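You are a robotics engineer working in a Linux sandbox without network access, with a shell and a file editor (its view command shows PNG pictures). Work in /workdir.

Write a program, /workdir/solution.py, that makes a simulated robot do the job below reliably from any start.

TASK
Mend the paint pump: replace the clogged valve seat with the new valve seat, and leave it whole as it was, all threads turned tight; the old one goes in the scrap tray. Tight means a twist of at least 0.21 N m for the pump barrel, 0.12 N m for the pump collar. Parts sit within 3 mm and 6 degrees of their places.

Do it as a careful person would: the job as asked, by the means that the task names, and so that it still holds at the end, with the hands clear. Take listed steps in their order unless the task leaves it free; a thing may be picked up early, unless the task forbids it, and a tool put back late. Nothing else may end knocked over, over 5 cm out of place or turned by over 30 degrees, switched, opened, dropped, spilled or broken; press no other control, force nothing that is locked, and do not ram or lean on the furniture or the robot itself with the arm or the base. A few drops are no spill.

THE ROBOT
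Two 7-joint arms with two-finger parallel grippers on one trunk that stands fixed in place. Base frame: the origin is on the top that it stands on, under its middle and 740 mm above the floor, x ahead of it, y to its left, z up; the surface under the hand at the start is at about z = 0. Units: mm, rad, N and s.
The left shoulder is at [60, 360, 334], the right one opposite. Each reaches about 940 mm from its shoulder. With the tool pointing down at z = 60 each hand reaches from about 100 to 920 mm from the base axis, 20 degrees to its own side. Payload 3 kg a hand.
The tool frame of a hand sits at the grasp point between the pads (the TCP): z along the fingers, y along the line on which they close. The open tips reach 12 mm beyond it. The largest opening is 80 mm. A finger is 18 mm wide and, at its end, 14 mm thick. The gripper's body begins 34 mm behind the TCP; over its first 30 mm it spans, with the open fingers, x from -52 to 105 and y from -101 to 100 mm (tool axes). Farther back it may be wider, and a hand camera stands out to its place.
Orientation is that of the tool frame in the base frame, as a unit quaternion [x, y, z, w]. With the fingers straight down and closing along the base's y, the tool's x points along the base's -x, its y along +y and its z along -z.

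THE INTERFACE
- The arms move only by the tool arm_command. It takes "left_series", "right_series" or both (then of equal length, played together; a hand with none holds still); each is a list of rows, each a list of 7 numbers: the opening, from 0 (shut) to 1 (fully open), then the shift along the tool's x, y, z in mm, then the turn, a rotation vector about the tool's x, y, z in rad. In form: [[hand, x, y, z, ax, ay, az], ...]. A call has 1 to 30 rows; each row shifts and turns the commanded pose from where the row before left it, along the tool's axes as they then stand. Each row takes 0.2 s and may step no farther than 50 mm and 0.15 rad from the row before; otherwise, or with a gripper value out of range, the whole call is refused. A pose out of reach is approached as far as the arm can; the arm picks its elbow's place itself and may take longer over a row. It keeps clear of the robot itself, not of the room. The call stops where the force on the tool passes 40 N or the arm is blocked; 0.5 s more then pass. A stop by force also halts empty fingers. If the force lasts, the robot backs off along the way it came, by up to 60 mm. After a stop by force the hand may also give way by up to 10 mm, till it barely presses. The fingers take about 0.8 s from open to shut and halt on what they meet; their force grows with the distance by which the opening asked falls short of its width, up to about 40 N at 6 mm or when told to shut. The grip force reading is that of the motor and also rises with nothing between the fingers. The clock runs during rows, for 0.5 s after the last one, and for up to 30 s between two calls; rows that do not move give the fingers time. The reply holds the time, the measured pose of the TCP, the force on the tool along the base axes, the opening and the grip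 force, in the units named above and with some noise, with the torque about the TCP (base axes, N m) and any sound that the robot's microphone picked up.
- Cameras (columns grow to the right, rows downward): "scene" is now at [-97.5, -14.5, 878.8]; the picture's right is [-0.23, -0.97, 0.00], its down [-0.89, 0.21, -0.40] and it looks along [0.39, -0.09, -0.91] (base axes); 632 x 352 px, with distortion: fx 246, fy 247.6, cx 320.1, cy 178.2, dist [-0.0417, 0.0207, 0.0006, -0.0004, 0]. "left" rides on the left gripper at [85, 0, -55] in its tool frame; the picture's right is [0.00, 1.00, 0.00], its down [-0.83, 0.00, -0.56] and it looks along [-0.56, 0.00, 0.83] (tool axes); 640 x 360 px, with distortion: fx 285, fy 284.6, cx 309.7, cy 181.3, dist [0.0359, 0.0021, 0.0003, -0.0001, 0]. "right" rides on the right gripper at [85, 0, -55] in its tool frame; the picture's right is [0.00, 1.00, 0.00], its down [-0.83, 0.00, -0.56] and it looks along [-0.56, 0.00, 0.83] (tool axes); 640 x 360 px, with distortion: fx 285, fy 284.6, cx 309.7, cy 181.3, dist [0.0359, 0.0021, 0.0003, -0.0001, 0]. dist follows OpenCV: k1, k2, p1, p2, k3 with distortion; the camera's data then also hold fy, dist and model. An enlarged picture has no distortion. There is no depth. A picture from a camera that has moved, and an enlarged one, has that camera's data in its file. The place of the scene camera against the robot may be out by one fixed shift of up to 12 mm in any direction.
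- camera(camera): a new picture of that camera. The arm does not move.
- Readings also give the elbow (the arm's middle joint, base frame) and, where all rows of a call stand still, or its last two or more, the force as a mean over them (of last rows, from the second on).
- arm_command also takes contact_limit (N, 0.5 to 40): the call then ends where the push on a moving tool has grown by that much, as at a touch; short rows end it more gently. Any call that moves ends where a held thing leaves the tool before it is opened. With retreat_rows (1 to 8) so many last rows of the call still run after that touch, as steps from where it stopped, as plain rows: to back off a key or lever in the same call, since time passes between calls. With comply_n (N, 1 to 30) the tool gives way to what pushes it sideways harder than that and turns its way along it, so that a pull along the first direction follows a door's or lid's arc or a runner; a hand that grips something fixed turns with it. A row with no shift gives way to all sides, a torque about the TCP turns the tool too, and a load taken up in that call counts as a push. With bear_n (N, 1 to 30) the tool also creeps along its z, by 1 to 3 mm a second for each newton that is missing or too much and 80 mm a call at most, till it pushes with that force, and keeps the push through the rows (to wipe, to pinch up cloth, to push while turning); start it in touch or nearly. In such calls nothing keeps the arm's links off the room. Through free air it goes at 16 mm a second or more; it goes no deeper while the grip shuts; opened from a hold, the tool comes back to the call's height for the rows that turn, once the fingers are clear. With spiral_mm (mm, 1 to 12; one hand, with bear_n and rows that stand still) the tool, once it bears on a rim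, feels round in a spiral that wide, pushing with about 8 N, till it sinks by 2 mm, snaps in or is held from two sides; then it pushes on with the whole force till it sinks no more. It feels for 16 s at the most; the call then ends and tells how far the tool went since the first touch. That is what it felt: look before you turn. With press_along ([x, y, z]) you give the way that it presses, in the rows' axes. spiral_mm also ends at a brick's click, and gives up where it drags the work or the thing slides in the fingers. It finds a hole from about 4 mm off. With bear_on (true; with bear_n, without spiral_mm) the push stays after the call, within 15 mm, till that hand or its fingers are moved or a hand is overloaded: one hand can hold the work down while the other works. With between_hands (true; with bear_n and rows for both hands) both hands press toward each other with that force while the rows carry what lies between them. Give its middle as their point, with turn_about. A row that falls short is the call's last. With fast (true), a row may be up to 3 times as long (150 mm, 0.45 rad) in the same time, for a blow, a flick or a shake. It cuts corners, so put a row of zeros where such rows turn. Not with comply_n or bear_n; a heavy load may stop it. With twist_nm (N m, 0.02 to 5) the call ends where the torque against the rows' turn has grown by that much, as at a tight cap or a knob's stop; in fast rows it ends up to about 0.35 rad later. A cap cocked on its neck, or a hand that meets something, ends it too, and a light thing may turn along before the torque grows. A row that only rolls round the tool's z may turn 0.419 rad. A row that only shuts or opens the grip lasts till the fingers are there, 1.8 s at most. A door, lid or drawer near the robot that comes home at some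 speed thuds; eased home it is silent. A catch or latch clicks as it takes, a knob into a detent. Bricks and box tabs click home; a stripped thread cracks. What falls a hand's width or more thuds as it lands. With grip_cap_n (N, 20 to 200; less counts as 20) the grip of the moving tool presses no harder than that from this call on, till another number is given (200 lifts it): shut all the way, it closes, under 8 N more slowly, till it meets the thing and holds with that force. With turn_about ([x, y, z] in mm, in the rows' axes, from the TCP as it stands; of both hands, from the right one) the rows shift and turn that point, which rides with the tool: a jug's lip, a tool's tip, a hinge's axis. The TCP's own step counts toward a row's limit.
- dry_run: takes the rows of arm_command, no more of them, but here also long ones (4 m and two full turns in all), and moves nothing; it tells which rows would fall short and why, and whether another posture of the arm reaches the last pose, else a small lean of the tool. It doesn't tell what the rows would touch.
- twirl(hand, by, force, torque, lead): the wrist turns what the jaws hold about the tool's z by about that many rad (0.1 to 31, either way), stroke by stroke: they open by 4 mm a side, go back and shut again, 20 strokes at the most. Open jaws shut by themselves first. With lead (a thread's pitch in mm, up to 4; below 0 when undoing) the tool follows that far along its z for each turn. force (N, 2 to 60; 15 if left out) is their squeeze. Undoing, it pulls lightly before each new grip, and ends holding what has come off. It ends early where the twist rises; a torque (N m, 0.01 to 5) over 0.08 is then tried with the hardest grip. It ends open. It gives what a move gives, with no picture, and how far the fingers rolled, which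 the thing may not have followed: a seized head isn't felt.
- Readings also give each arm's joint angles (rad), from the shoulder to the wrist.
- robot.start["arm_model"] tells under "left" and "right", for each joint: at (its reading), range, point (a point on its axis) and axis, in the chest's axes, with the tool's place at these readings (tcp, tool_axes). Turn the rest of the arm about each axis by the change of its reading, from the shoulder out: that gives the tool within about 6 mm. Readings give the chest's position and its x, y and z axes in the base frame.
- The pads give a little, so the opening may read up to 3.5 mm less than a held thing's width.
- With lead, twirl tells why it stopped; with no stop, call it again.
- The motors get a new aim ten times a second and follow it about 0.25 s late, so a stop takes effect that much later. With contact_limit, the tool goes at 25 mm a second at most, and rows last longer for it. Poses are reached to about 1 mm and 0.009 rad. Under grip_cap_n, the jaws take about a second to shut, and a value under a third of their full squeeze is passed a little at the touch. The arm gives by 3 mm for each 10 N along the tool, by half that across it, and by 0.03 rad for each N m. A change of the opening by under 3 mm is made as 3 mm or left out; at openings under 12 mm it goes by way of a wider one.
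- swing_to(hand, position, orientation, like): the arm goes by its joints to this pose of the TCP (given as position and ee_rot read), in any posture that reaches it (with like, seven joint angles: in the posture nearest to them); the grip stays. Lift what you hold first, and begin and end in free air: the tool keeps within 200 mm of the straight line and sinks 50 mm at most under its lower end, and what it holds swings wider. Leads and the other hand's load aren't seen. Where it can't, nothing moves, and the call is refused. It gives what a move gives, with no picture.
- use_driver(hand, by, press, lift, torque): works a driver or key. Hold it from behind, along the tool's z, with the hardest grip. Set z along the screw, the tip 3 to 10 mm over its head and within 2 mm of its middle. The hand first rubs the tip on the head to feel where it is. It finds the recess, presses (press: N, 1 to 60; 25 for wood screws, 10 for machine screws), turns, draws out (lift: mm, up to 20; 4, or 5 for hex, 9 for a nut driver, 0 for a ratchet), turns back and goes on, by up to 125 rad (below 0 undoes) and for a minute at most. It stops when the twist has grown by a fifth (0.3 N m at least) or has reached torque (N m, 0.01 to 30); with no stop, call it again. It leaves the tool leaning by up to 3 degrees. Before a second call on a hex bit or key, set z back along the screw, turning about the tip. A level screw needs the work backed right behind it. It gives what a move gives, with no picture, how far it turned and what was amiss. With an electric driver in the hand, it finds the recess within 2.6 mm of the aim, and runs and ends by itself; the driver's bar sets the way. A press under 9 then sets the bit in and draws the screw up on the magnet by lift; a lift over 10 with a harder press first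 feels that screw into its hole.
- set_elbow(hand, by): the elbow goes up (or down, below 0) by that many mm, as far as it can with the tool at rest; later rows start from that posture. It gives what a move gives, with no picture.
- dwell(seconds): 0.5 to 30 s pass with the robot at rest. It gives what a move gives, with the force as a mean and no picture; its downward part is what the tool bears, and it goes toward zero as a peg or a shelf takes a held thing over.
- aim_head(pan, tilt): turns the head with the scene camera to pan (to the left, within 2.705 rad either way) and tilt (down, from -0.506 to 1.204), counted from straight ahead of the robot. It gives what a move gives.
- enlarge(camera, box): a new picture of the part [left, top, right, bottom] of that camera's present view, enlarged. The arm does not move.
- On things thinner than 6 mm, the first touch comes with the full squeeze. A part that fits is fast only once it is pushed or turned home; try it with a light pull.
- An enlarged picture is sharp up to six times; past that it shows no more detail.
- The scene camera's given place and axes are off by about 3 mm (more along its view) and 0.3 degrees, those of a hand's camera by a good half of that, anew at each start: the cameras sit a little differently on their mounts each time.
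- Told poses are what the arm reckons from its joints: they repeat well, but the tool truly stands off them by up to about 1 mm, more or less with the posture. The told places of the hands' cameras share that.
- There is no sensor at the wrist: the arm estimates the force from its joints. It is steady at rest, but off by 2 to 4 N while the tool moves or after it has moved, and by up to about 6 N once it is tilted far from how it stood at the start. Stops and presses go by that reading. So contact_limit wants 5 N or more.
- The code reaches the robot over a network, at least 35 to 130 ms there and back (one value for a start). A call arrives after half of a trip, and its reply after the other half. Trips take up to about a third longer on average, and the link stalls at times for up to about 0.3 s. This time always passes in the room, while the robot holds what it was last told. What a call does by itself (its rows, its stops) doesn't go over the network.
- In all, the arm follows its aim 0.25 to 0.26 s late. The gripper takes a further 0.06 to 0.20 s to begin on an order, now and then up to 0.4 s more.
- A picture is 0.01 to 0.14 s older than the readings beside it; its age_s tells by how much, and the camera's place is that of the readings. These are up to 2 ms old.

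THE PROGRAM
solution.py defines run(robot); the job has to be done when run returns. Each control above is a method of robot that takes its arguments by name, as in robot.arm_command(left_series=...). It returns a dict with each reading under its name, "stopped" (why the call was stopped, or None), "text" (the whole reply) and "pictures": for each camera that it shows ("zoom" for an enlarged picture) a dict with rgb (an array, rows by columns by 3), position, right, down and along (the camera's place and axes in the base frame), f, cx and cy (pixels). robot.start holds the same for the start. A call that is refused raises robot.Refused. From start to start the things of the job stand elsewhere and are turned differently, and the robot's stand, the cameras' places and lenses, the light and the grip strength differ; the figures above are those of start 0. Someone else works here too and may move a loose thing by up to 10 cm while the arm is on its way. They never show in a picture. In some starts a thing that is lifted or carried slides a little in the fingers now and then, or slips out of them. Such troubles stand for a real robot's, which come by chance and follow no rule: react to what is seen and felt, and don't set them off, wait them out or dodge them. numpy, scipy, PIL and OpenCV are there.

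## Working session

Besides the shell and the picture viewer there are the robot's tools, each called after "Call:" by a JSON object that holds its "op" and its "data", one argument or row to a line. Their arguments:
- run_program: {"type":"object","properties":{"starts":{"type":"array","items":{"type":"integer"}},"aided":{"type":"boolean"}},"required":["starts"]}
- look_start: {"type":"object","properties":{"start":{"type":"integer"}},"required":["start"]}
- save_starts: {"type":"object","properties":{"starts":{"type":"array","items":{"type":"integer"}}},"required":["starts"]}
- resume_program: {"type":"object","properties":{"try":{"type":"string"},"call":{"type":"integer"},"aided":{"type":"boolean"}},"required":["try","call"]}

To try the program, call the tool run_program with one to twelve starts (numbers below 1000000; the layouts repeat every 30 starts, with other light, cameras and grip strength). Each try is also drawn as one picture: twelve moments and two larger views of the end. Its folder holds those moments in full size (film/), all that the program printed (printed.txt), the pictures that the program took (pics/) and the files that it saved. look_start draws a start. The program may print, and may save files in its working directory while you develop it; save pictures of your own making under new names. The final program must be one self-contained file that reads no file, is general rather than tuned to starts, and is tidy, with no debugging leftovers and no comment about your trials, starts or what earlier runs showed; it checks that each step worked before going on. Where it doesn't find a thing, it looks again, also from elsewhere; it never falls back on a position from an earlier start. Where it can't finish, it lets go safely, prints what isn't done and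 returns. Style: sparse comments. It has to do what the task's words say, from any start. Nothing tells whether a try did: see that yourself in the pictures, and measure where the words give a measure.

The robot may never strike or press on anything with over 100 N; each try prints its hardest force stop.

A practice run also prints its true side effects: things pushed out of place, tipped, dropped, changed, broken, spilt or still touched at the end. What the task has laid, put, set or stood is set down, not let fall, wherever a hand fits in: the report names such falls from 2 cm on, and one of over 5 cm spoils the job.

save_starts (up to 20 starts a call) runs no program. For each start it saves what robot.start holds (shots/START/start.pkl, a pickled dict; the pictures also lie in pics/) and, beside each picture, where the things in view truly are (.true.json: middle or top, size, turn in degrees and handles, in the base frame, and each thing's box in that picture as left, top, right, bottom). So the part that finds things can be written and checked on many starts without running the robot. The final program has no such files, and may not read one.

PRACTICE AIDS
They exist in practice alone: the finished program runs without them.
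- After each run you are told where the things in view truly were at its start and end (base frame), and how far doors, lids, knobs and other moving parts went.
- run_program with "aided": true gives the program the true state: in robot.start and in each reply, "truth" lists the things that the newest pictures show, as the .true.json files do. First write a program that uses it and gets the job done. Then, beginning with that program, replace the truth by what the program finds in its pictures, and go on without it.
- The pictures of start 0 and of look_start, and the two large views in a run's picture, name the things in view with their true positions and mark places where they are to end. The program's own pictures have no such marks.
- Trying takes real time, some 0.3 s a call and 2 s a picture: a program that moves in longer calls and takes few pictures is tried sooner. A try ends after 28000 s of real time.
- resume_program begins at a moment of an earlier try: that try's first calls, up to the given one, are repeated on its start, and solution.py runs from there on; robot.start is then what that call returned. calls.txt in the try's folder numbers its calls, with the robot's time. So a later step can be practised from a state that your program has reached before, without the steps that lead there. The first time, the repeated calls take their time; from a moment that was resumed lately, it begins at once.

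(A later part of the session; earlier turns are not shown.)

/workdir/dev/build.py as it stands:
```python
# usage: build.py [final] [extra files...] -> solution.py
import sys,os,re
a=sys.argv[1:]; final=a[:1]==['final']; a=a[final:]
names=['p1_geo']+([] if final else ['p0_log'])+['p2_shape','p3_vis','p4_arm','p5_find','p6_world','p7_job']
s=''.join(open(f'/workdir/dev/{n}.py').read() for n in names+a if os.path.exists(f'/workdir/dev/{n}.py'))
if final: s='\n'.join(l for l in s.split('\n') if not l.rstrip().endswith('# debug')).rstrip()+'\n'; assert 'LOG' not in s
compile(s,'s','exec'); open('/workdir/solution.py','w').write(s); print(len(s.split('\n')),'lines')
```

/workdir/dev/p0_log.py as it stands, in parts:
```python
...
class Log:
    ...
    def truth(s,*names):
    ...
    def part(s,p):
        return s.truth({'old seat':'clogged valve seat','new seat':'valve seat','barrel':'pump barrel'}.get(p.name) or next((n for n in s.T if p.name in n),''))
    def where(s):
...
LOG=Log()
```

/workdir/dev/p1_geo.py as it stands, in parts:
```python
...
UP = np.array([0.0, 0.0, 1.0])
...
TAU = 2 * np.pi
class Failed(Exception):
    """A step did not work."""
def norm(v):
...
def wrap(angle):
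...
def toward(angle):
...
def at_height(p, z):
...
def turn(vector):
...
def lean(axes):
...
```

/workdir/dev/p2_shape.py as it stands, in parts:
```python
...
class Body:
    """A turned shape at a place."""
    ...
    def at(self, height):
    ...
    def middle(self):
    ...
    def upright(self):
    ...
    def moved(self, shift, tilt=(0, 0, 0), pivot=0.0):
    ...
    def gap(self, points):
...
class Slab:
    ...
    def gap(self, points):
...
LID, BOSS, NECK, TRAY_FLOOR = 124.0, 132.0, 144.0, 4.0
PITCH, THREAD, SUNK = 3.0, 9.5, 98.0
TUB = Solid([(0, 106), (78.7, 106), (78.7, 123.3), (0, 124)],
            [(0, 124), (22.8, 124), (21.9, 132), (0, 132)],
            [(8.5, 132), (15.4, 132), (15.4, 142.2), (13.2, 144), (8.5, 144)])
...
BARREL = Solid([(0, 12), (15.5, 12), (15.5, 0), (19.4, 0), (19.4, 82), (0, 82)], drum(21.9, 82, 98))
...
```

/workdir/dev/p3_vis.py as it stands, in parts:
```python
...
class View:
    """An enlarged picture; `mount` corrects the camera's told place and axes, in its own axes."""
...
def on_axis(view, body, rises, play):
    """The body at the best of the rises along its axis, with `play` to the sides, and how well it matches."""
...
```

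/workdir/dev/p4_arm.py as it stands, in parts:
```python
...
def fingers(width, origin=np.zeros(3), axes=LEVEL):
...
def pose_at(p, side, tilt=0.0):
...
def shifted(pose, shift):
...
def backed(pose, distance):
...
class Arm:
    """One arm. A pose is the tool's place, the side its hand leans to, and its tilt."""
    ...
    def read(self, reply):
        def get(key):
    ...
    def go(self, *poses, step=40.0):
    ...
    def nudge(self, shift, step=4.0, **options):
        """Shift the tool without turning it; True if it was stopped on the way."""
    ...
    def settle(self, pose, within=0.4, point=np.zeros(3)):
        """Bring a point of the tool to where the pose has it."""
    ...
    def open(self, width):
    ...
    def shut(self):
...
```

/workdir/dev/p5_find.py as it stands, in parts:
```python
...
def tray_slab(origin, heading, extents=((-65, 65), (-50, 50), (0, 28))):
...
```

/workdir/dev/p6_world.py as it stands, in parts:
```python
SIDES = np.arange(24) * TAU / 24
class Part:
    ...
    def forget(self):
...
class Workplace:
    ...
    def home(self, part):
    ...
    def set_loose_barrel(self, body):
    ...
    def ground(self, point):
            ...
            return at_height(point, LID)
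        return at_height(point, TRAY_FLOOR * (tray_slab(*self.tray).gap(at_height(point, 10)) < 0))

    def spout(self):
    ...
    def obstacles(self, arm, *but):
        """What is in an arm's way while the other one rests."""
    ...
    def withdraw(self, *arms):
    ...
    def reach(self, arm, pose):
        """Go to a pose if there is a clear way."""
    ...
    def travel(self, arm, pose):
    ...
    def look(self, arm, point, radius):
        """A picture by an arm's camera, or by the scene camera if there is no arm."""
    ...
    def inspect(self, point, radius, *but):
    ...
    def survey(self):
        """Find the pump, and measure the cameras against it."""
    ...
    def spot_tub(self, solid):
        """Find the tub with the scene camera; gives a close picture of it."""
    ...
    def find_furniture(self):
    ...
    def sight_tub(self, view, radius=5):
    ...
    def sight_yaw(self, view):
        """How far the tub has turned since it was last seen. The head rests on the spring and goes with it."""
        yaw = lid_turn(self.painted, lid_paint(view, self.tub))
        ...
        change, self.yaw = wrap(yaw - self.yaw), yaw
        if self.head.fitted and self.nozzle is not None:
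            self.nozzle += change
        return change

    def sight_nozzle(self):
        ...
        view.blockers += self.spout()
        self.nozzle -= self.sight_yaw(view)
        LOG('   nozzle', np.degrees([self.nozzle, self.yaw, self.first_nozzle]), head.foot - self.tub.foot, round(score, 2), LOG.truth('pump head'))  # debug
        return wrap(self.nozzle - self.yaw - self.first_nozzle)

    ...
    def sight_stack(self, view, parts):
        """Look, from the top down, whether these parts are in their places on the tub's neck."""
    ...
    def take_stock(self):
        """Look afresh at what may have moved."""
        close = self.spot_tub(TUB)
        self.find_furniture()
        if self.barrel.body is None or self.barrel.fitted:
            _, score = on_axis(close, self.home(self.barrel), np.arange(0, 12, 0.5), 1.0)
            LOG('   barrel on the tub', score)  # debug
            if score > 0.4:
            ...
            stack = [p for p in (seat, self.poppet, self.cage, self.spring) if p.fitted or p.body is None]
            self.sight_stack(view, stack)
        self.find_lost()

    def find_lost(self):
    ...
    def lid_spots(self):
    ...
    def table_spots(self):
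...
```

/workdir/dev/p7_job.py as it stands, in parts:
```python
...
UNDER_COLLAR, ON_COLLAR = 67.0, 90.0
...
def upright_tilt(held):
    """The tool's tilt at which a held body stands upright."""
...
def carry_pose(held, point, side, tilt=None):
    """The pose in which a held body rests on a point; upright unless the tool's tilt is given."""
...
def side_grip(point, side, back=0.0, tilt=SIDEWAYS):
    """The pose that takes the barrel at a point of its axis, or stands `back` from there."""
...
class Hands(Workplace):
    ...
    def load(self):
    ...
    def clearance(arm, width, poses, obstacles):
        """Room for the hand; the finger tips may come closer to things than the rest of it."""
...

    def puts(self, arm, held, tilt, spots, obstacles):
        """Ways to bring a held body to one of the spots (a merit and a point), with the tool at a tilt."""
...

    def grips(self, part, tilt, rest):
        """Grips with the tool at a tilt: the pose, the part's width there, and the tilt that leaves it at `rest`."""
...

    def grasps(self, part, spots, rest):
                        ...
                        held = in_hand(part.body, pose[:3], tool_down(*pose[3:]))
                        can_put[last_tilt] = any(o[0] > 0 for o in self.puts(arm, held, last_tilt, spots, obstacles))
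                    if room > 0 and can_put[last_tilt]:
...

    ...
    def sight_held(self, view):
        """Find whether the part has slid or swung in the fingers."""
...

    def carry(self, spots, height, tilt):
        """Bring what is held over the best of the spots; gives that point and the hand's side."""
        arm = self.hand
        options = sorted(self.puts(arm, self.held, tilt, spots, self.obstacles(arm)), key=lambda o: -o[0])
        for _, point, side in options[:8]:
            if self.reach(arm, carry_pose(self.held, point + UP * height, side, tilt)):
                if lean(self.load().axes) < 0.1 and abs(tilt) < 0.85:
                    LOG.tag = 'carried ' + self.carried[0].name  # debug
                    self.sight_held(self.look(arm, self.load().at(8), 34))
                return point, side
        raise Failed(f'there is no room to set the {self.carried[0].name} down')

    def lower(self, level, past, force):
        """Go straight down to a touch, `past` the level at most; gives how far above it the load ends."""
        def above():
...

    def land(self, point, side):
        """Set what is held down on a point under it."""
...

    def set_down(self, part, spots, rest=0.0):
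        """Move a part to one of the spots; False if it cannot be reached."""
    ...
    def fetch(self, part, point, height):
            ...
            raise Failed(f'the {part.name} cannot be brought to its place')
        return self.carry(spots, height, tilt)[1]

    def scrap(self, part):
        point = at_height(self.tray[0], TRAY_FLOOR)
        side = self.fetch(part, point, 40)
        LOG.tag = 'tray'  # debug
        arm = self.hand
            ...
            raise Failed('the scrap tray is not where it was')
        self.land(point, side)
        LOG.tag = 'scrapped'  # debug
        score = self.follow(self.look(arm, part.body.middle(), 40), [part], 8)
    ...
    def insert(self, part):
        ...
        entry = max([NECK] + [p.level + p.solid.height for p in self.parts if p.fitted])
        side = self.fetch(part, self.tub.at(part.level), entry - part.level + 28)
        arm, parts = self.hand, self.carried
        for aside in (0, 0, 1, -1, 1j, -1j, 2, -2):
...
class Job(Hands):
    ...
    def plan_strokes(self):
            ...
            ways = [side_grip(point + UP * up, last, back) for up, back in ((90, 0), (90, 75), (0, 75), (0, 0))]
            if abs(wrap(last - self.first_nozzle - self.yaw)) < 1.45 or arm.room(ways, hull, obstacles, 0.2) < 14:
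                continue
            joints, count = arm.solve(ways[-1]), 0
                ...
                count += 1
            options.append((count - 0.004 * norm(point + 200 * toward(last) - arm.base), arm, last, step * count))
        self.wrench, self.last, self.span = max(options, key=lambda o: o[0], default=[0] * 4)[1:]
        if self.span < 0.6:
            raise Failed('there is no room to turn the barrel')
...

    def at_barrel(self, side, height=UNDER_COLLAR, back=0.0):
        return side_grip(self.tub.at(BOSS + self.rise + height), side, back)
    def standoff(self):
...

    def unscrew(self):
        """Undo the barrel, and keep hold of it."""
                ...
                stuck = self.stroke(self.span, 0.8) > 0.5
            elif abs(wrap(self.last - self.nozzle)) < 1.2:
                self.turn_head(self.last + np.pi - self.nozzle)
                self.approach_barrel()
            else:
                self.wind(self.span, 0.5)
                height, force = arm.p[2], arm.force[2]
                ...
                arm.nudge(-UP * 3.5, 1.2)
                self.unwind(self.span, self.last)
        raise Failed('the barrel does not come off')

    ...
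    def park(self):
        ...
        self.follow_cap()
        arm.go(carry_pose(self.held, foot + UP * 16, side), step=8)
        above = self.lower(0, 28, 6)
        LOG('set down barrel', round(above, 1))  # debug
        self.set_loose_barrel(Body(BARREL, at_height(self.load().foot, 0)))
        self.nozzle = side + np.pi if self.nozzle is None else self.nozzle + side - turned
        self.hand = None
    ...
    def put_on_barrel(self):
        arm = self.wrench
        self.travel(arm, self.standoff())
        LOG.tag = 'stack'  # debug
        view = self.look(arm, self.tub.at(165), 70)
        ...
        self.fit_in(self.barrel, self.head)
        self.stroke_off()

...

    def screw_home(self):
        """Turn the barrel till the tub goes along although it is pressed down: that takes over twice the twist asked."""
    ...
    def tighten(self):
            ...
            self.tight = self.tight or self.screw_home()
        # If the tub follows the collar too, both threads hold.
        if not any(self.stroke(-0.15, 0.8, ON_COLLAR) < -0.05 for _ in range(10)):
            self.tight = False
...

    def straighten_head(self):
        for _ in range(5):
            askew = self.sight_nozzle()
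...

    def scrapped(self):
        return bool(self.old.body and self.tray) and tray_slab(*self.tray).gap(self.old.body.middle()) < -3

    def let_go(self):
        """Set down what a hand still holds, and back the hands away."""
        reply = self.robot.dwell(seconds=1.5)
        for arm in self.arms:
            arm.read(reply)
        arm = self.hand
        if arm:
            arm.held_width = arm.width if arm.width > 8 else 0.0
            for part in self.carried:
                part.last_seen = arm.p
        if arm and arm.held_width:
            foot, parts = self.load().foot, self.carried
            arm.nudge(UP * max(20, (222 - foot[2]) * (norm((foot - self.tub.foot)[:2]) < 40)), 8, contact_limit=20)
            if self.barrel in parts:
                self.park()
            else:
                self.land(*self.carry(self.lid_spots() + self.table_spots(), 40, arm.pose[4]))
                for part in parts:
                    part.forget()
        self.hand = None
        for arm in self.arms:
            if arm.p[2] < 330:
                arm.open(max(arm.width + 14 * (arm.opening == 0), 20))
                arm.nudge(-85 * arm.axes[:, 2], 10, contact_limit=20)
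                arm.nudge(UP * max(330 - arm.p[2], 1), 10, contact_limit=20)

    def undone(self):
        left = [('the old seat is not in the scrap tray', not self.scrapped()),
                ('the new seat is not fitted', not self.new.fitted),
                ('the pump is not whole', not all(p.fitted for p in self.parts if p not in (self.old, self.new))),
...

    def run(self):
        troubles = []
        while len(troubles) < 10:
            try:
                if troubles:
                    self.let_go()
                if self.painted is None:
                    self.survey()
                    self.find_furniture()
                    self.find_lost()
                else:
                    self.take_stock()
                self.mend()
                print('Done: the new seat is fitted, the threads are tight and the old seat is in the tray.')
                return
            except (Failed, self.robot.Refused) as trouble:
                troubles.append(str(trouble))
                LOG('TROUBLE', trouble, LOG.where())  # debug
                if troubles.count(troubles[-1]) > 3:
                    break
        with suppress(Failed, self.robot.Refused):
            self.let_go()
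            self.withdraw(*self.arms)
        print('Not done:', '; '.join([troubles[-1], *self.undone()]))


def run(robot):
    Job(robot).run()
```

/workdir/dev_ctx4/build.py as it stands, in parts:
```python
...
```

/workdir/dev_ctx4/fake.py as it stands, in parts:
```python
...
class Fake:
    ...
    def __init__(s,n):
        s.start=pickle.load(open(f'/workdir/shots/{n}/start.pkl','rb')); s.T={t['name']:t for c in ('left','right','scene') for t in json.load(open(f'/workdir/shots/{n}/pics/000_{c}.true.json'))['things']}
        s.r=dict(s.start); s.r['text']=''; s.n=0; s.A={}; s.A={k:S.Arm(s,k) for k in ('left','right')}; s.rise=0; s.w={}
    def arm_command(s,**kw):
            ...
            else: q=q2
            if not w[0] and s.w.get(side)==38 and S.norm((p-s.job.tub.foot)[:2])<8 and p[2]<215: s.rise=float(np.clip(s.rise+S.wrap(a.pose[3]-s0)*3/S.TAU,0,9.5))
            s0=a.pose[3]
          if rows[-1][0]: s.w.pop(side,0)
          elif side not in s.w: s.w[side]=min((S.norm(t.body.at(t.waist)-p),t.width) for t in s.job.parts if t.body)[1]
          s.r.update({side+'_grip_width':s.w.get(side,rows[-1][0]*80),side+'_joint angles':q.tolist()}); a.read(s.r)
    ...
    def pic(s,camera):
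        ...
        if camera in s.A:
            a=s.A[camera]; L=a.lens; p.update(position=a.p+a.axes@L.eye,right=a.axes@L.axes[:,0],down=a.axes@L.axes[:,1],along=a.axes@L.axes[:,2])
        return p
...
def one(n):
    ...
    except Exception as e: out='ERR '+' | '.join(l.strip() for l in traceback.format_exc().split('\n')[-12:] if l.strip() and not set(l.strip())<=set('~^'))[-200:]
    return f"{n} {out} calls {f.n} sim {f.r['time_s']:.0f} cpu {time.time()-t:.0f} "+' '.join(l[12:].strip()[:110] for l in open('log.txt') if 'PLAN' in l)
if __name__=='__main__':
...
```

```bash
cd /workdir && cat > dev/ed.py <<'E'
def sub(f,a,b):
    f='/workdir/dev/'+f; s=open(f).read(); assert s.count(a)==1,(f,s.count(a),a); open(f,'w').write(s.replace(a,b))
def between(f,a,b,new):
    f='/workdir/dev/'+f; s=open(f).read(); assert s.count(a)==1,(f,s.count(a),a); i=s.index(a); j=s.index(b,i+1) if b else len(s); open(f,'w').write(s[:i]+new+s[j:])
E
python3 - <<'E'
exec(open('/workdir/dev/ed.py').read())
sub('p0_log.py',""".get(p.name) or next((n for n in s.T if p.name in n),''))""",""".get(p.name) or {'poppet':'steel poppet','cage':'poppet cage'}.get(p.name,p.name))""")
W='p6_world.py'; J='p7_job.py'
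sub(W,'''        return at_height(point, TRAY_FLOOR * (tray_slab(*self.tray).gap(at_height(point, 10)) < 0))
''','''        return at_height(point, TRAY_FLOOR * self.in_tray(at_height(point, 10)))

    def in_tray(self, point):
        return bool(self.tray) and tray_slab(*self.tray).gap(point) < -2
''')
sub(W,'''        """How far the tub has turned since it was last seen. The head rests on the spring and goes with it."""''','''        """How far the tub has turned since it was last seen."""''')
sub(W,'''        if self.head.fitted and self.nozzle is not None:
            self.nozzle += change
''','')
sub(W,'''        self.nozzle -= self.sight_yaw(view)
''','''        self.sight_yaw(view)
''')
sub(W,'''        """Look afresh at what may have moved."""
        close = self.spot_tub(TUB)
        self.find_furniture()
        if self.barrel.body is None or self.barrel.fitted:
            _, score = on_axis(close, self.home(self.barrel), np.arange(0, 12, 0.5), 1.0)
''','''        """Look afresh at what is on the tub's neck."""
        self.withdraw(*self.arms)
        if self.barrel.body is None or self.barrel.fitted:
            view = self.scene.enlarge(self.tub.at(190), 90)
            _, score = on_axis(view, self.home(self.barrel), np.arange(0, 12, 0.5), 1.0)
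''')
sub(W,'''            self.sight_stack(view, stack)
        self.find_lost()
''','''            self.sight_stack(view, stack)
''')
between(J,'    def puts(','    def grips(','''    def puts(self, arm, held, width, tilt, spots, obstacles):
        """Ways to bring a held body to one of the spots (a merit and a point), with the tool at a tilt."""
        for (merit, point), side in product(spots, SIDES):
            pose = carry_pose(held, point, side, tilt)
            room = self.clearance(arm, width, [backed(pose, 45), shifted(pose, UP * 45), pose], obstacles)
            if room > 0:
                yield room + merit - abs(wrap(side - arm.pose[3])), point, side

''')
sub(J,'''can_put[last_tilt] = any(o[0] > 0 for o in self.puts(arm, held, last_tilt, spots, obstacles))''','''can_put[last_tilt] = any(self.puts(arm, held, width, last_tilt, spots, obstacles))''')
between(J,'    def carry(','    def lower(','''    def carry(self, spots, height, tilt):
        """Bring what is held over the best of the spots; gives that point, and the side and tilt for the tool."""
        arm = self.hand
        options = self.puts(arm, self.held, arm.width, tilt, spots, self.obstacles(arm))
        for _, point, side in sorted(options, key=lambda o: -o[0])[:8]:
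            if self.reach(arm, carry_pose(self.held, point + UP * height, side, tilt)):
                if lean(self.load().axes) < 0.1 and abs(tilt) < 0.85:
                    LOG.tag = 'carried ' + self.carried[0].name  # debug
                    self.sight_held(self.look(arm, self.load().at(8), 34))
                    tilt = upright_tilt(self.held)
                return point, side, tilt
        raise Failed(f'there is no room to set the {self.carried[0].name} down')

''')
between(J,'    def land(','    def set_down(','''    def touch_down(self, point, side, tilt):
        """Lower what is held on to a point under it; gives its pose there."""
        self.hand.go(carry_pose(self.held, point + UP * 15, side, tilt), step=8)
        above = self.lower(point[2], 28, 5)
        LOG('set down', self.carried[0].name, round(above, 1))  # debug
        if not -26 < above < 13:
            raise Failed(f'the {self.carried[0].name} does not meet the ground where it should')
        body = self.load().moved(-UP * above)
        return Body(body.solid, at_height(body.foot, point[2])) if body.upright() else body

    def land(self, *way):
        self.release(self.touch_down(*way), -self.hand.axes[:, 2])

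''')
sub(J,'''        return self.carry(spots, height, tilt)[1]
''','''        return self.carry(spots, height, tilt)
''')
sub(J,'''        point = at_height(self.tray[0], TRAY_FLOOR)
        side = self.fetch(part, point, 40)
''','''        point, side, tilt = self.fetch(part, at_height(self.tray[0], TRAY_FLOOR), 40)
''')
sub(J,'''        self.land(point, side)
        LOG.tag''','''        self.land(point, side, tilt)
        LOG.tag''')
sub(J,'''        side = self.fetch(part, self.tub.at(part.level), entry - part.level + 28)
''','''        _, side, _ = self.fetch(part, self.tub.at(part.level), entry - part.level + 28)
''')
between(J,'    def at_barrel(','    def unscrew(','''    def at_barrel(self, height, back=0.0):
        return side_grip(self.tub.at(BOSS + height), self.last, back)

    def orbit(self, pose, angle, pitch=0.0):
        """Poses that swing the given one round the pump's axis."""
        spoke = pose[:3] - self.tub.foot
        return [pose_at(self.tub.at(pitch * a / TAU) + turn(UP * a) @ spoke, pose[3] + a, pose[4])
                for a in np.linspace(0, angle, int(np.ceil(abs(angle) / 0.135)) + 1)]

    def sight_barrel(self):
        """How far the barrel stands above its seat, and how far the tub has turned. The head goes with the tub."""
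        LOG.tag = 'barrel'  # debug
        view = self.look(self.wrench, self.tub.at(185), 75)
        self.sight_tub(view, 15)
        barrel, score = on_axis(view, self.home(self.barrel), np.arange(-1, 16, 0.5), 0.2)
        LOG('   barrel', barrel.foot - self.tub.at(BOSS), round(score, 2), LOG.truth('pump barrel', 'pump collar', 'pump head'))  # debug
        if score < 0.4:
            raise Failed('the barrel is not on the tub')
        along = self.sight_yaw(view)
        self.nozzle += along
        return barrel.foot[2] - BOSS, along

    def approach_barrel(self):
        self.travel(self.wrench, self.at_barrel(UNDER_COLLAR, 75))
        self.wrench.open(58)
        seen, _ = self.sight_barrel()
        if abs(seen - self.rise) > 1.5:
            self.rise = max(seen, 0)

    def wind(self, angle, press, height=UNDER_COLLAR):
        """Grip the barrel and turn it, with the hand aimed `press` mm low so that the tub holds on the table."""
        arm = self.wrench
        way = self.orbit(self.at_barrel(self.rise + height), -max(angle, 0))
        arm.go(self.at_barrel(self.rise + height, 75), *way, step=20)
        arm.settle(way[-1], 0.6)
        if not 34 < arm.shut() < 46:
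            raise Failed('the barrel is not between the fingers')
        arm.go(*self.orbit(shifted(way[-1], -UP * press), angle, PITCH))

    def let_off(self, angle):
        """Let go after a turn, stand off and look; gives the angle by which the tub went along."""
        arm = self.wrench
        LOG('   twist', arm.torque[2], arm.force)  # debug
        arm.open(58)
        way = self.orbit(arm.pose, -min(angle, 0))
        arm.go(*way, shifted(way[-1], 75 * toward(self.last)), self.at_barrel(UNDER_COLLAR, 75), step=20)
        seen, along = self.sight_barrel()
        self.rise = np.clip(0.7 * (self.rise + PITCH * (angle - along) / TAU) + 0.3 * seen, 0, THREAD + 0.5)
        LOG('stroke', np.degrees([angle, along, self.yaw]).round(1), 'rise', round(self.rise, 2), round(seen, 2))  # debug
        return along

    def stroke(self, angle, press, height=UNDER_COLLAR):
        self.wind(angle, press, height)
        return self.let_off(angle)

''')
sub(J,'''                self.unwind(self.span, self.last)
''','''                self.let_off(self.span)
''')
sub(J,'''        arm.go(carry_pose(self.held, foot + UP * 16, side), step=8)
        above = self.lower(0, 28, 6)
        LOG('set down barrel', round(above, 1))  # debug
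        self.set_loose_barrel(Body(BARREL, at_height(self.load().foot, 0)))
''','''        self.set_loose_barrel(self.touch_down(foot, side, upright_tilt(self.held)))
''')
sub(J,'''        self.travel(arm, self.standoff())
        LOG.tag = 'stack'  # debug''','''        self.travel(arm, self.at_barrel(UNDER_COLLAR, 75))
        LOG.tag = 'stack'  # debug''')
between(J,'        self.stroke_off()','    def screw_home(','''        arm.go(*self.orbit(shifted(arm.pose, -UP), -self.span, PITCH))
        self.let_off(-self.span)

''')
between(J,'    def scrapped(','    def undone(','''    def scrapped(self):
        return bool(self.old.body) and self.in_tray(self.old.body.middle())

    def back_off(self):
        """Take the hands out of the work, with whatever is still between the fingers."""
        reply = self.robot.dwell(seconds=1.5)
        for arm in self.arms:
            arm.read(reply)
            if arm is self.hand:
                for part in self.carried:
                    part.last_seen = arm.p
                if arm.width > 8:
                    arm.held_width, foot = arm.width, self.load().foot
                    over_neck = norm((foot - self.tub.foot)[:2]) < 40
                    arm.nudge(UP * max(20, over_neck * (222 - foot[2])), 8, contact_limit=20)
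                    continue
                self.hand = None
            if not arm.opening:
                arm.open(arm.width + 18)
            if arm.p[2] < 330:
                arm.nudge(-85 * arm.axes[:, 2], 10, contact_limit=20)
                arm.nudge(UP * max(330 - arm.p[2], 1), 10, contact_limit=20)

    def empty_hand(self):
        if self.hand and self.barrel in self.carried:
            self.park()
        elif self.hand:
            self.land(*self.carry(self.lid_spots() + self.table_spots(), 40, self.hand.pose[4]))
            for part in self.carried:
                part.forget()

''')
between(J,'    def run(self):','def run(robot)','''    def run(self):
        troubles = []
        while len(troubles) < 10 and max(map(troubles.count, troubles), default=0) < 4:
            try:
                if troubles:
                    self.back_off()
                if self.painted is None:
                    self.survey()
                    self.find_furniture()
                else:
                    self.spot_tub(TUB)
                    self.find_furniture()
                    self.empty_hand()
                    self.take_stock()
                self.find_lost()
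                self.mend()
                print('Done: the new seat is fitted, the threads are tight and the old seat is in the tray.')
                return
            except (Failed, self.robot.Refused) as trouble:
                troubles.append(str(trouble))
                LOG('TROUBLE', trouble, LOG.where())  # debug
        for step in (self.back_off, self.empty_hand, lambda: self.withdraw(*self.arms)):
            with suppress(Failed, self.robot.Refused):
                step()
        print('Not done:', '; '.join([troubles[-1], *self.undone()]))


''')
sub('fake.py',"L=a.lens;","L=a.camera.frame;")
sub('fake.py',"min((S.norm(t.body.at(t.waist)-p),t.width) for t in s.job.parts if t.body)[1]","min((S.norm(t.body.at(np.mean(t.band))-p),t.width) for t in s.job.parts if t.body)[1]")
sub('fake.py',"s.rise=float(np.clip(s.rise+S.wrap(a.pose[3]-s0)*3/S.TAU,0,9.5))","r=s.rise+S.wrap(a.pose[3]-s0)*3/S.TAU; s.yaw+=min(r,0)*S.TAU/3 if not (s.home and r>0) else r*S.TAU/3; s.home|=r<0; s.rise=0 if s.home else float(np.clip(r,0,9.5))")
sub('fake.py',"s.rise=0; s.w={}","s.rise=0; s.w={}; s.yaw=0; s.home=False")
sub('fake.py',"if 'PLAN' in l)","if 'PLAN' in l or 'TROUBLE' in l)")
sub('fake.py',"l[12:].strip()[:110]","' '.join(l[12:].split()).replace('.','')[:150]")
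E
cat > dev/fake_hooks.py <<'E'
def search(j,part):
    c=T['valve seat']['centre'] if 'valve seat' in T else [88,-7,0]; part.body=S.Body(part.solid,S.at_height(c,0)); part.fitted=False
    j.inspect(part.body.middle(),32,part)
S.Job.search=search
S.on_axis=lambda v,b,r,p:(b.moved(S.UP*(f.rise if b.solid is S.BARREL else 0)),.8)
S.lid_turn=lambda a,b:f.yaw
S.Job.lower=lambda j,level,past,force:(j.hand.nudge(S.UP*(level-j.load().foot[2])),0)[1]
S.Job.bare_spots0=S.Job.bare_spots
class Bare:
    rgb=None
    def sample(s,im,p): return np.full((len(p),3),100.)
    def sees(s,p): return np.ones(len(p),bool)
def bs(j,m): j.bare=Bare(); return j.bare_spots0(m)
S.Job.bare_spots=bs
_m=S.View.mask
S.View.mask=lambda v,c:np.ones(v.rgb.shape[:2],np.float32) if c is S.RED else _m(v,c)
S.Arm.centre_fingers=lambda a:None
S.nozzle_heading=lambda v,h:getattr(f.job,'nozzle',None) or -np.pi/2+f.yaw+(0.1 if f.job.tight and not hasattr(f,'once') and not setattr(f,'once',1) else 0)
E
python3 dev/build.py && OMP_NUM_THREADS=1 timeout 550 python3 dev/fake.py 0 2 4 10
```

```text
1899 lines
Not done: the barrel does not come off; the old seat is not in the scrap tray; the new seat is not fitted; the threads are not known to be tight
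0 ok calls 319 sim 632 cpu 15 strokes l [ 80 150] LE the barrel does not come off ['mend:1815', 'take_off_barrel:1682', 'unscrew:1631'] strokes l [ 80 150] LE the barrel does not come off ['mend:1815', 'take_off_barrel:1682', 'unscrew:1631'] strokes l [ 80 150] LE the barrel does not come off ['mend:1815', 'take_off_barrel:1682', 'unscrew:1631'] strokes l [ 80 150] LE the barrel does not come off ['mend:1815', 'take_off_barrel:1682', 'unscrew:1631']
Not done: the collar does not come tight; the threads are not known to be tight
2 ok calls 482 sim 992 cpu 24 strokes l [ 50 150] parking [260 270] 300 cag r [0 0 0] pop r [0 0 0] old r [0 0 0] new r [315 41 41] pop r [105 0 0] cag r [135 0 0] barrel l [30 65] LE the collar does not come tight ['mend:1828', 'tighten:1783'] strokes l [ 50 150] LE the collar does not come tight ['mend:1828', 'tighten:1783'] strokes l [ 50 150] LE the collar does not come tight ['mend:1828', 'tighten:1783'] strokes l [ 50 150] LE the collar does not come tight ['mend:1828', 'tighten:1783']
Not done: the collar does not come tight; the threads are not known to be tight
4 ok calls 692 sim 1322 cpu 28 strokes l [60 40] parking [410 270] 600 cag r [0 0 0] pop r [0 0 0] old l [345 9 9] new l [240 41 41] pop r [0 0 0] cag r [0 0 0] barrel l [60 65] LE the collar does not come tight ['mend:1828', 'tighten:1783'] strokes l [60 40] LE the collar does not come tight ['mend:1828', 'tighten:1783'] strokes l [60 40] LE the collar does not come tight ['mend:1828', 'tighten:1783'] strokes l [60 40] LE the collar does not come tight ['mend:1828', 'tighten:1783']
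Not done: the collar does not come tight; the threads are not known to be tight
10 ok calls 499 sim 1044 cpu 26 strokes l [ 30 130] parking [320 210] 300 cag r [0 0 0] pop r [0 0 0] old l [240 26 26] new l [285 34 34] pop r [0 0 0] cag r [0 0 0] barrel l [30 65] LE the collar does not come tight ['mend:1828', 'tighten:1783'] strokes l [ 30 130] LE the collar does not come tight ['mend:1828', 'tighten:1783'] strokes l [ 30 130] LE the collar does not come tight ['mend:1828', 'tighten:1783'] strokes l [ 30 130] LE the collar does not come tight ['mend:1828', 'tighten:1783']
```

```bash
cd /workdir && python3 - <<'E'
exec(open('/workdir/dev/ed.py').read())
sub('fake.py',"s.home|=r<0;","s.home|=r<-1e-3;")
sub('fake.py',"s.w.get(side)==38 and S.norm((p-s.job.tub.foot)[:2])<8 and p[2]<215","s.w.get(side)==38 and S.norm((p-s.job.tub.foot)[:2])<8 and p[2]<228")
E
cat > /tmp/ps.py <<'E'
import sys; sys.path.insert(0,'/workdir/dev'); import fake,numpy as np,os
S=fake.S
class Stop(Exception): pass
def mend(j):
    out=[]
    point,step=j.tub.at(S.BOSS+67),np.radians(10)
    for arm in j.arms:
        row=''
        for last in np.arange(-18,18)*step:
            hull=arm.hull(58); ob=j.obstacles(arm,j.barrel,j.head,*(p for p in j.parts if p.fitted))
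            ok=lambda ws:arm.room([S.side_grip(point+S.UP*u,last,b) for u,b in ws],hull,ob,.2)>=14
            row+='#' if ok(((90,0),(90,75),(0,75),(0,0))) else 'o' if ok(((0,0),)) else '.'
        out.append(row)
    print(os.getcwd()[10:].rjust(2),*out,j.tub.foot[:2]); raise Stop
S.Job.mend=mend
print('   '+'-180     -90      0        90       '*2)
with fake.Pool(2,maxtasksperchild=1) as P: list(P.imap(fake.one,range(20)))
E
OMP_NUM_THREADS=1 python3 /tmp/ps.py
```

```text
   -180     -90      0        90       -180     -90      0        90       
 0 ..ooo############oooo######......... ooo##......######ooooooooooooooooooo [350. 100.]
 1 oooooo####################.......... ooooo......############ooo##oooooooo [300.  50.]
 2 .......#################............ ....oo......##########ooooo......... [250. 100.]
 3 ...#############ooooo#####o......... oo###......#####ooooo.......o..o..oo [350. 150.]
 5 ..ooo######################......... ooo##......#########oooooooooooooooo [350. 100.]
 4 ....ooo#######ooo...o####........... .oooo#.....###ooo...ooo............. [300. 150.]
 6 ....ooo##################........... .oooo#.....#########ooo............. [300. 150.]
 7 ...#######################o......... oo###......########oo.......o..o..oo [350. 150.]
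 8 ..ooo###########ooooo######......... ooo##......#####oooooooooooooooooooo [350. 100.]
 9 ..ooo#########ooo##########......... ooo##......###ooo#o#oooooooooooooooo [350. 100.]
11 ..oooo###########ooo#####........... oooo#......######ooo#oooooooo.o..... [300. 100.]
10 ........o#############.............. ............############oo.......... [200. 100.]
12 ....ooo########oooooo####........... .oooo#.....####oooooooo............. [300. 150.]
13 ...############oooooo#####o......... oo###......####oooooo.......o..o..oo [350. 150.]
14 ....ooo######o...########........... .oooo#.....##o...o.#ooo............. [300. 150.]
15 ..ooo######################......... ooo##......#########oooooooooooooooo [350. 100.]
17 ....ooo#########ooo######........... .oooo#.....#####ooo#ooo............. [300. 150.]
16 .......#######oooo######............ ....oo......##oooo####ooooo......... [250. 100.]
18 ....ooo##################........... .oooo#.....#########ooo............. [300. 150.]
19 ...############ooooo######o......... oo###......####oooooo.......o..o..oo [350. 150.]
```

```bash
cd /workdir && python3 - <<'E'
exec(open('/workdir/dev/ed.py').read())
J='p7_job.py'
sub(J,'''            if abs(wrap(last - self.first_nozzle - self.yaw)) < 1.45 or arm.room(ways, hull, obstacles, 0.2) < 14:
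''','''            if arm.room(ways, hull, obstacles, 0.2) < 14:
''')
sub(J,'''            options.append((count - 0.004 * norm(point + 200 * toward(last) - arm.base), arm, last, step * count))
''','''            under_nozzle = abs(wrap(last - self.first_nozzle)) < 1.5
            merit = count / (1 + 2 * under_nozzle) - 0.002 * norm(point + 200 * toward(last) - arm.base)
            options.append((merit, arm, last, step * count))
''')
sub(J,'''            elif abs(wrap(self.last - self.nozzle)) < 1.2:
                self.turn_head(self.last + np.pi - self.nozzle)
                self.approach_barrel()
            else:
''','''            else:
                self.clear_nozzle()
''')
sub(J,'''        # If the tub follows the collar too, both threads hold.
''','''        self.clear_nozzle()
        # If the tub follows the collar too, both threads hold.
''')
sub(J,'''    def straighten_head(self):
''','''    def clear_nozzle(self):
        """Turn the nozzle away if it points at the hand on the barrel."""
        apart = wrap(self.nozzle - self.last)
        if abs(apart) < 1.35:
            self.turn_head(np.copysign(1.7, apart) - apart)
            self.approach_barrel()

    def straighten_head(self):
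''')
sub(J,"if self.span < 0.6:","if self.span < 0.5:")
sub('fake.py',"l[12:].split()).replace('.','')[:150]","l[12:].split()).replace('.','').replace('[0 0 0]','')[:150]")
E
python3 dev/build.py && OMP_NUM_THREADS=1 timeout 570 python3 dev/fake.py $(seq 0 19) | grep -v "^Done"
```

```text
1907 lines
0 ok calls 248 sim 578 cpu 13 strokes l [ 80 150] parking [350 270] 600 cag l [60 0 0] pop l [60 0 0] old l [60 0 0] new l [105 0 0] pop l [60 0 0] cag l [60 0 0] barrel l [60 65]
1 ok calls 250 sim 583 cpu 15 strokes l [ 70 150] parking [350 210] 700 cag l [45 0 0] pop l [45 0 0] old l [30 0 0] new l [165 -26 -26] pop l  cag l  barrel l [70 65]
2 ok calls 246 sim 573 cpu 13 strokes l [ 50 150] parking [260 270] 300 cag r  pop r  old r  new r [315 41 41] pop r [105 0 0] cag r [135 0 0] barrel l [30 65]
3 ok calls 249 sim 579 cpu 12 strokes l [ 70 150] parking [350 330] 700 cag l [75 0 0] pop l [60 0 0] old l [60 0 0] new l [135 -9 -9] pop l [60 0 0] cag l [60 0 0] barrel l [70 65]
4 ok calls 456 sim 906 cpu 20 strokes l [60 40] parking [410 270] 600 cag r  pop r  old l [345 9 9] new l [240 41 41] pop r  cag r  barrel l [60 65]
5 ok calls 248 sim 580 cpu 12 strokes l [ 80 150] parking [440 240] 800 cag l [60 0 0] pop l [60 0 0] old l [60 0 0] new l [165 0 0] pop l [195 0 0] cag l [195 0 0] barrel l [80 65]
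6 ok calls 252 sim 595 cpu 14 strokes l [ 60 150] parking [410 270] 600 cag r  pop r  old r [0 9 9] new r [30 -9 -9] pop r  cag r  barrel l [60 65]
7 ok calls 247 sim 563 cpu 12 strokes l [ 70 150] parking [470 270] 700 cag l [75 0 0] pop l [60 0 0] old l [60 0 0] new l [45 0 0] pop l [45 0 0] cag l [45 0 0] barrel l [70 65]
8 ok calls 249 sim 585 cpu 12 strokes l [ 80 150] parking [440 240] 800 cag l [60 0 0] pop l [60 0 0] old l [60 0 0] new r [30 -9 -9] pop r [30 0 0] cag r [30 0 0] barrel l [80 65]
9 ok calls 246 sim 565 cpu 12 strokes l [ 80 150] parking [470 210] 800 cag l [60 0 0] pop l [60 0 0] old l [60 0 0] new l [15 0 0] pop l [15 0 0] cag l [15 0 0] barrel l [80 65]
10 ok calls 264 sim 632 cpu 16 strokes r [ 50 140] parking [290 240] -100 cag r [345 0 0] pop r [345 0 0] old l [240 26 26] new l [285 34 34] pop r  cag r  barrel r [-10 65]
11 ok calls 250 sim 581 cpu 13 strokes l [ 60 150] parking [290 270] 400 cag l [45 0 0] pop l [45 0 0] old l [ 30 -17 -17] new l [135 0 0] pop l [240 0 0] cag l [225 0 0] barrel l [40 65]
12 ok calls 255 sim 608 cpu 12 strokes l [ 60 150] parking [380 300] 600 cag r  pop r  old l [345 9 9] new r [30 0 0] pop r  cag r  barrel l [60 65]
13 ok calls 247 sim 562 cpu 12 strokes l [ 70 150] parking [440 300] 700 cag l [75 0 0] pop l [60 0 0] old l [60 9 9] new l  pop l [15 0 0] cag l [15 0 0] barrel l [70 65]
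14 ok calls 342 sim 743 cpu 16 strokes l [60 70] parking [410 270] 600 cag r  pop r  old l [345 9 9] new r [ 0 -9 -9] pop r  cag r  barrel l [60 65]
15 ok calls 246 sim 561 cpu 12 strokes l [ 80 150] parking [470 210] 800 cag l [60 0 0] pop l [60 0 0] old l [60 0 0] new l [45 0 0] pop l [45 0 0] cag l [45 0 0] barrel l [80 65]
16 ok calls 254 sim 613 cpu 14 strokes l [ 50 150] parking [410 150] 500 cag r  pop r  old l [345 9 9] new r [30 0 0] pop r  cag r  barrel l [50 65]
17 ok calls 251 sim 583 cpu 11 strokes l [ 60 150] parking [380 300] 600 cag r  pop r  old r [0 9 9] new r [330 0 0] pop r [330 0 0] cag r [330 0 0] barrel l [60 65]
18 ok calls 258 sim 622 cpu 14 strokes l [ 60 150] parking [410 270] 600 cag r  pop r  old l [345 9 9] new l [ 90 -26 -26] pop r  cag r  barrel l [60 65]
19 ok calls 247 sim 564 cpu 11 strokes l [ 70 150] parking [470 270] 700 cag l [75 0 0] pop l [60 0 0] old l [60 0 0] new l [30 0 0] pop l [30 0 0] cag l [30 0 0] barrel l [70 65]
```

```bash
cd /workdir && ls && wc -l solution.py dev/p*.py
```

```text
dev
dev_ctx4
pics
runs
shots
solution.py
start0
  1906 solution.py
    29 dev/p0_log.py
    80 dev/p1_geo.py
   149 dev/p2_shape.py
   203 dev/p3_vis.py
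   250 dev/p4_arm.py
   106 dev/p5_find.py
   384 dev/p6_world.py
   705 dev/p7_job.py
  3812 total
```

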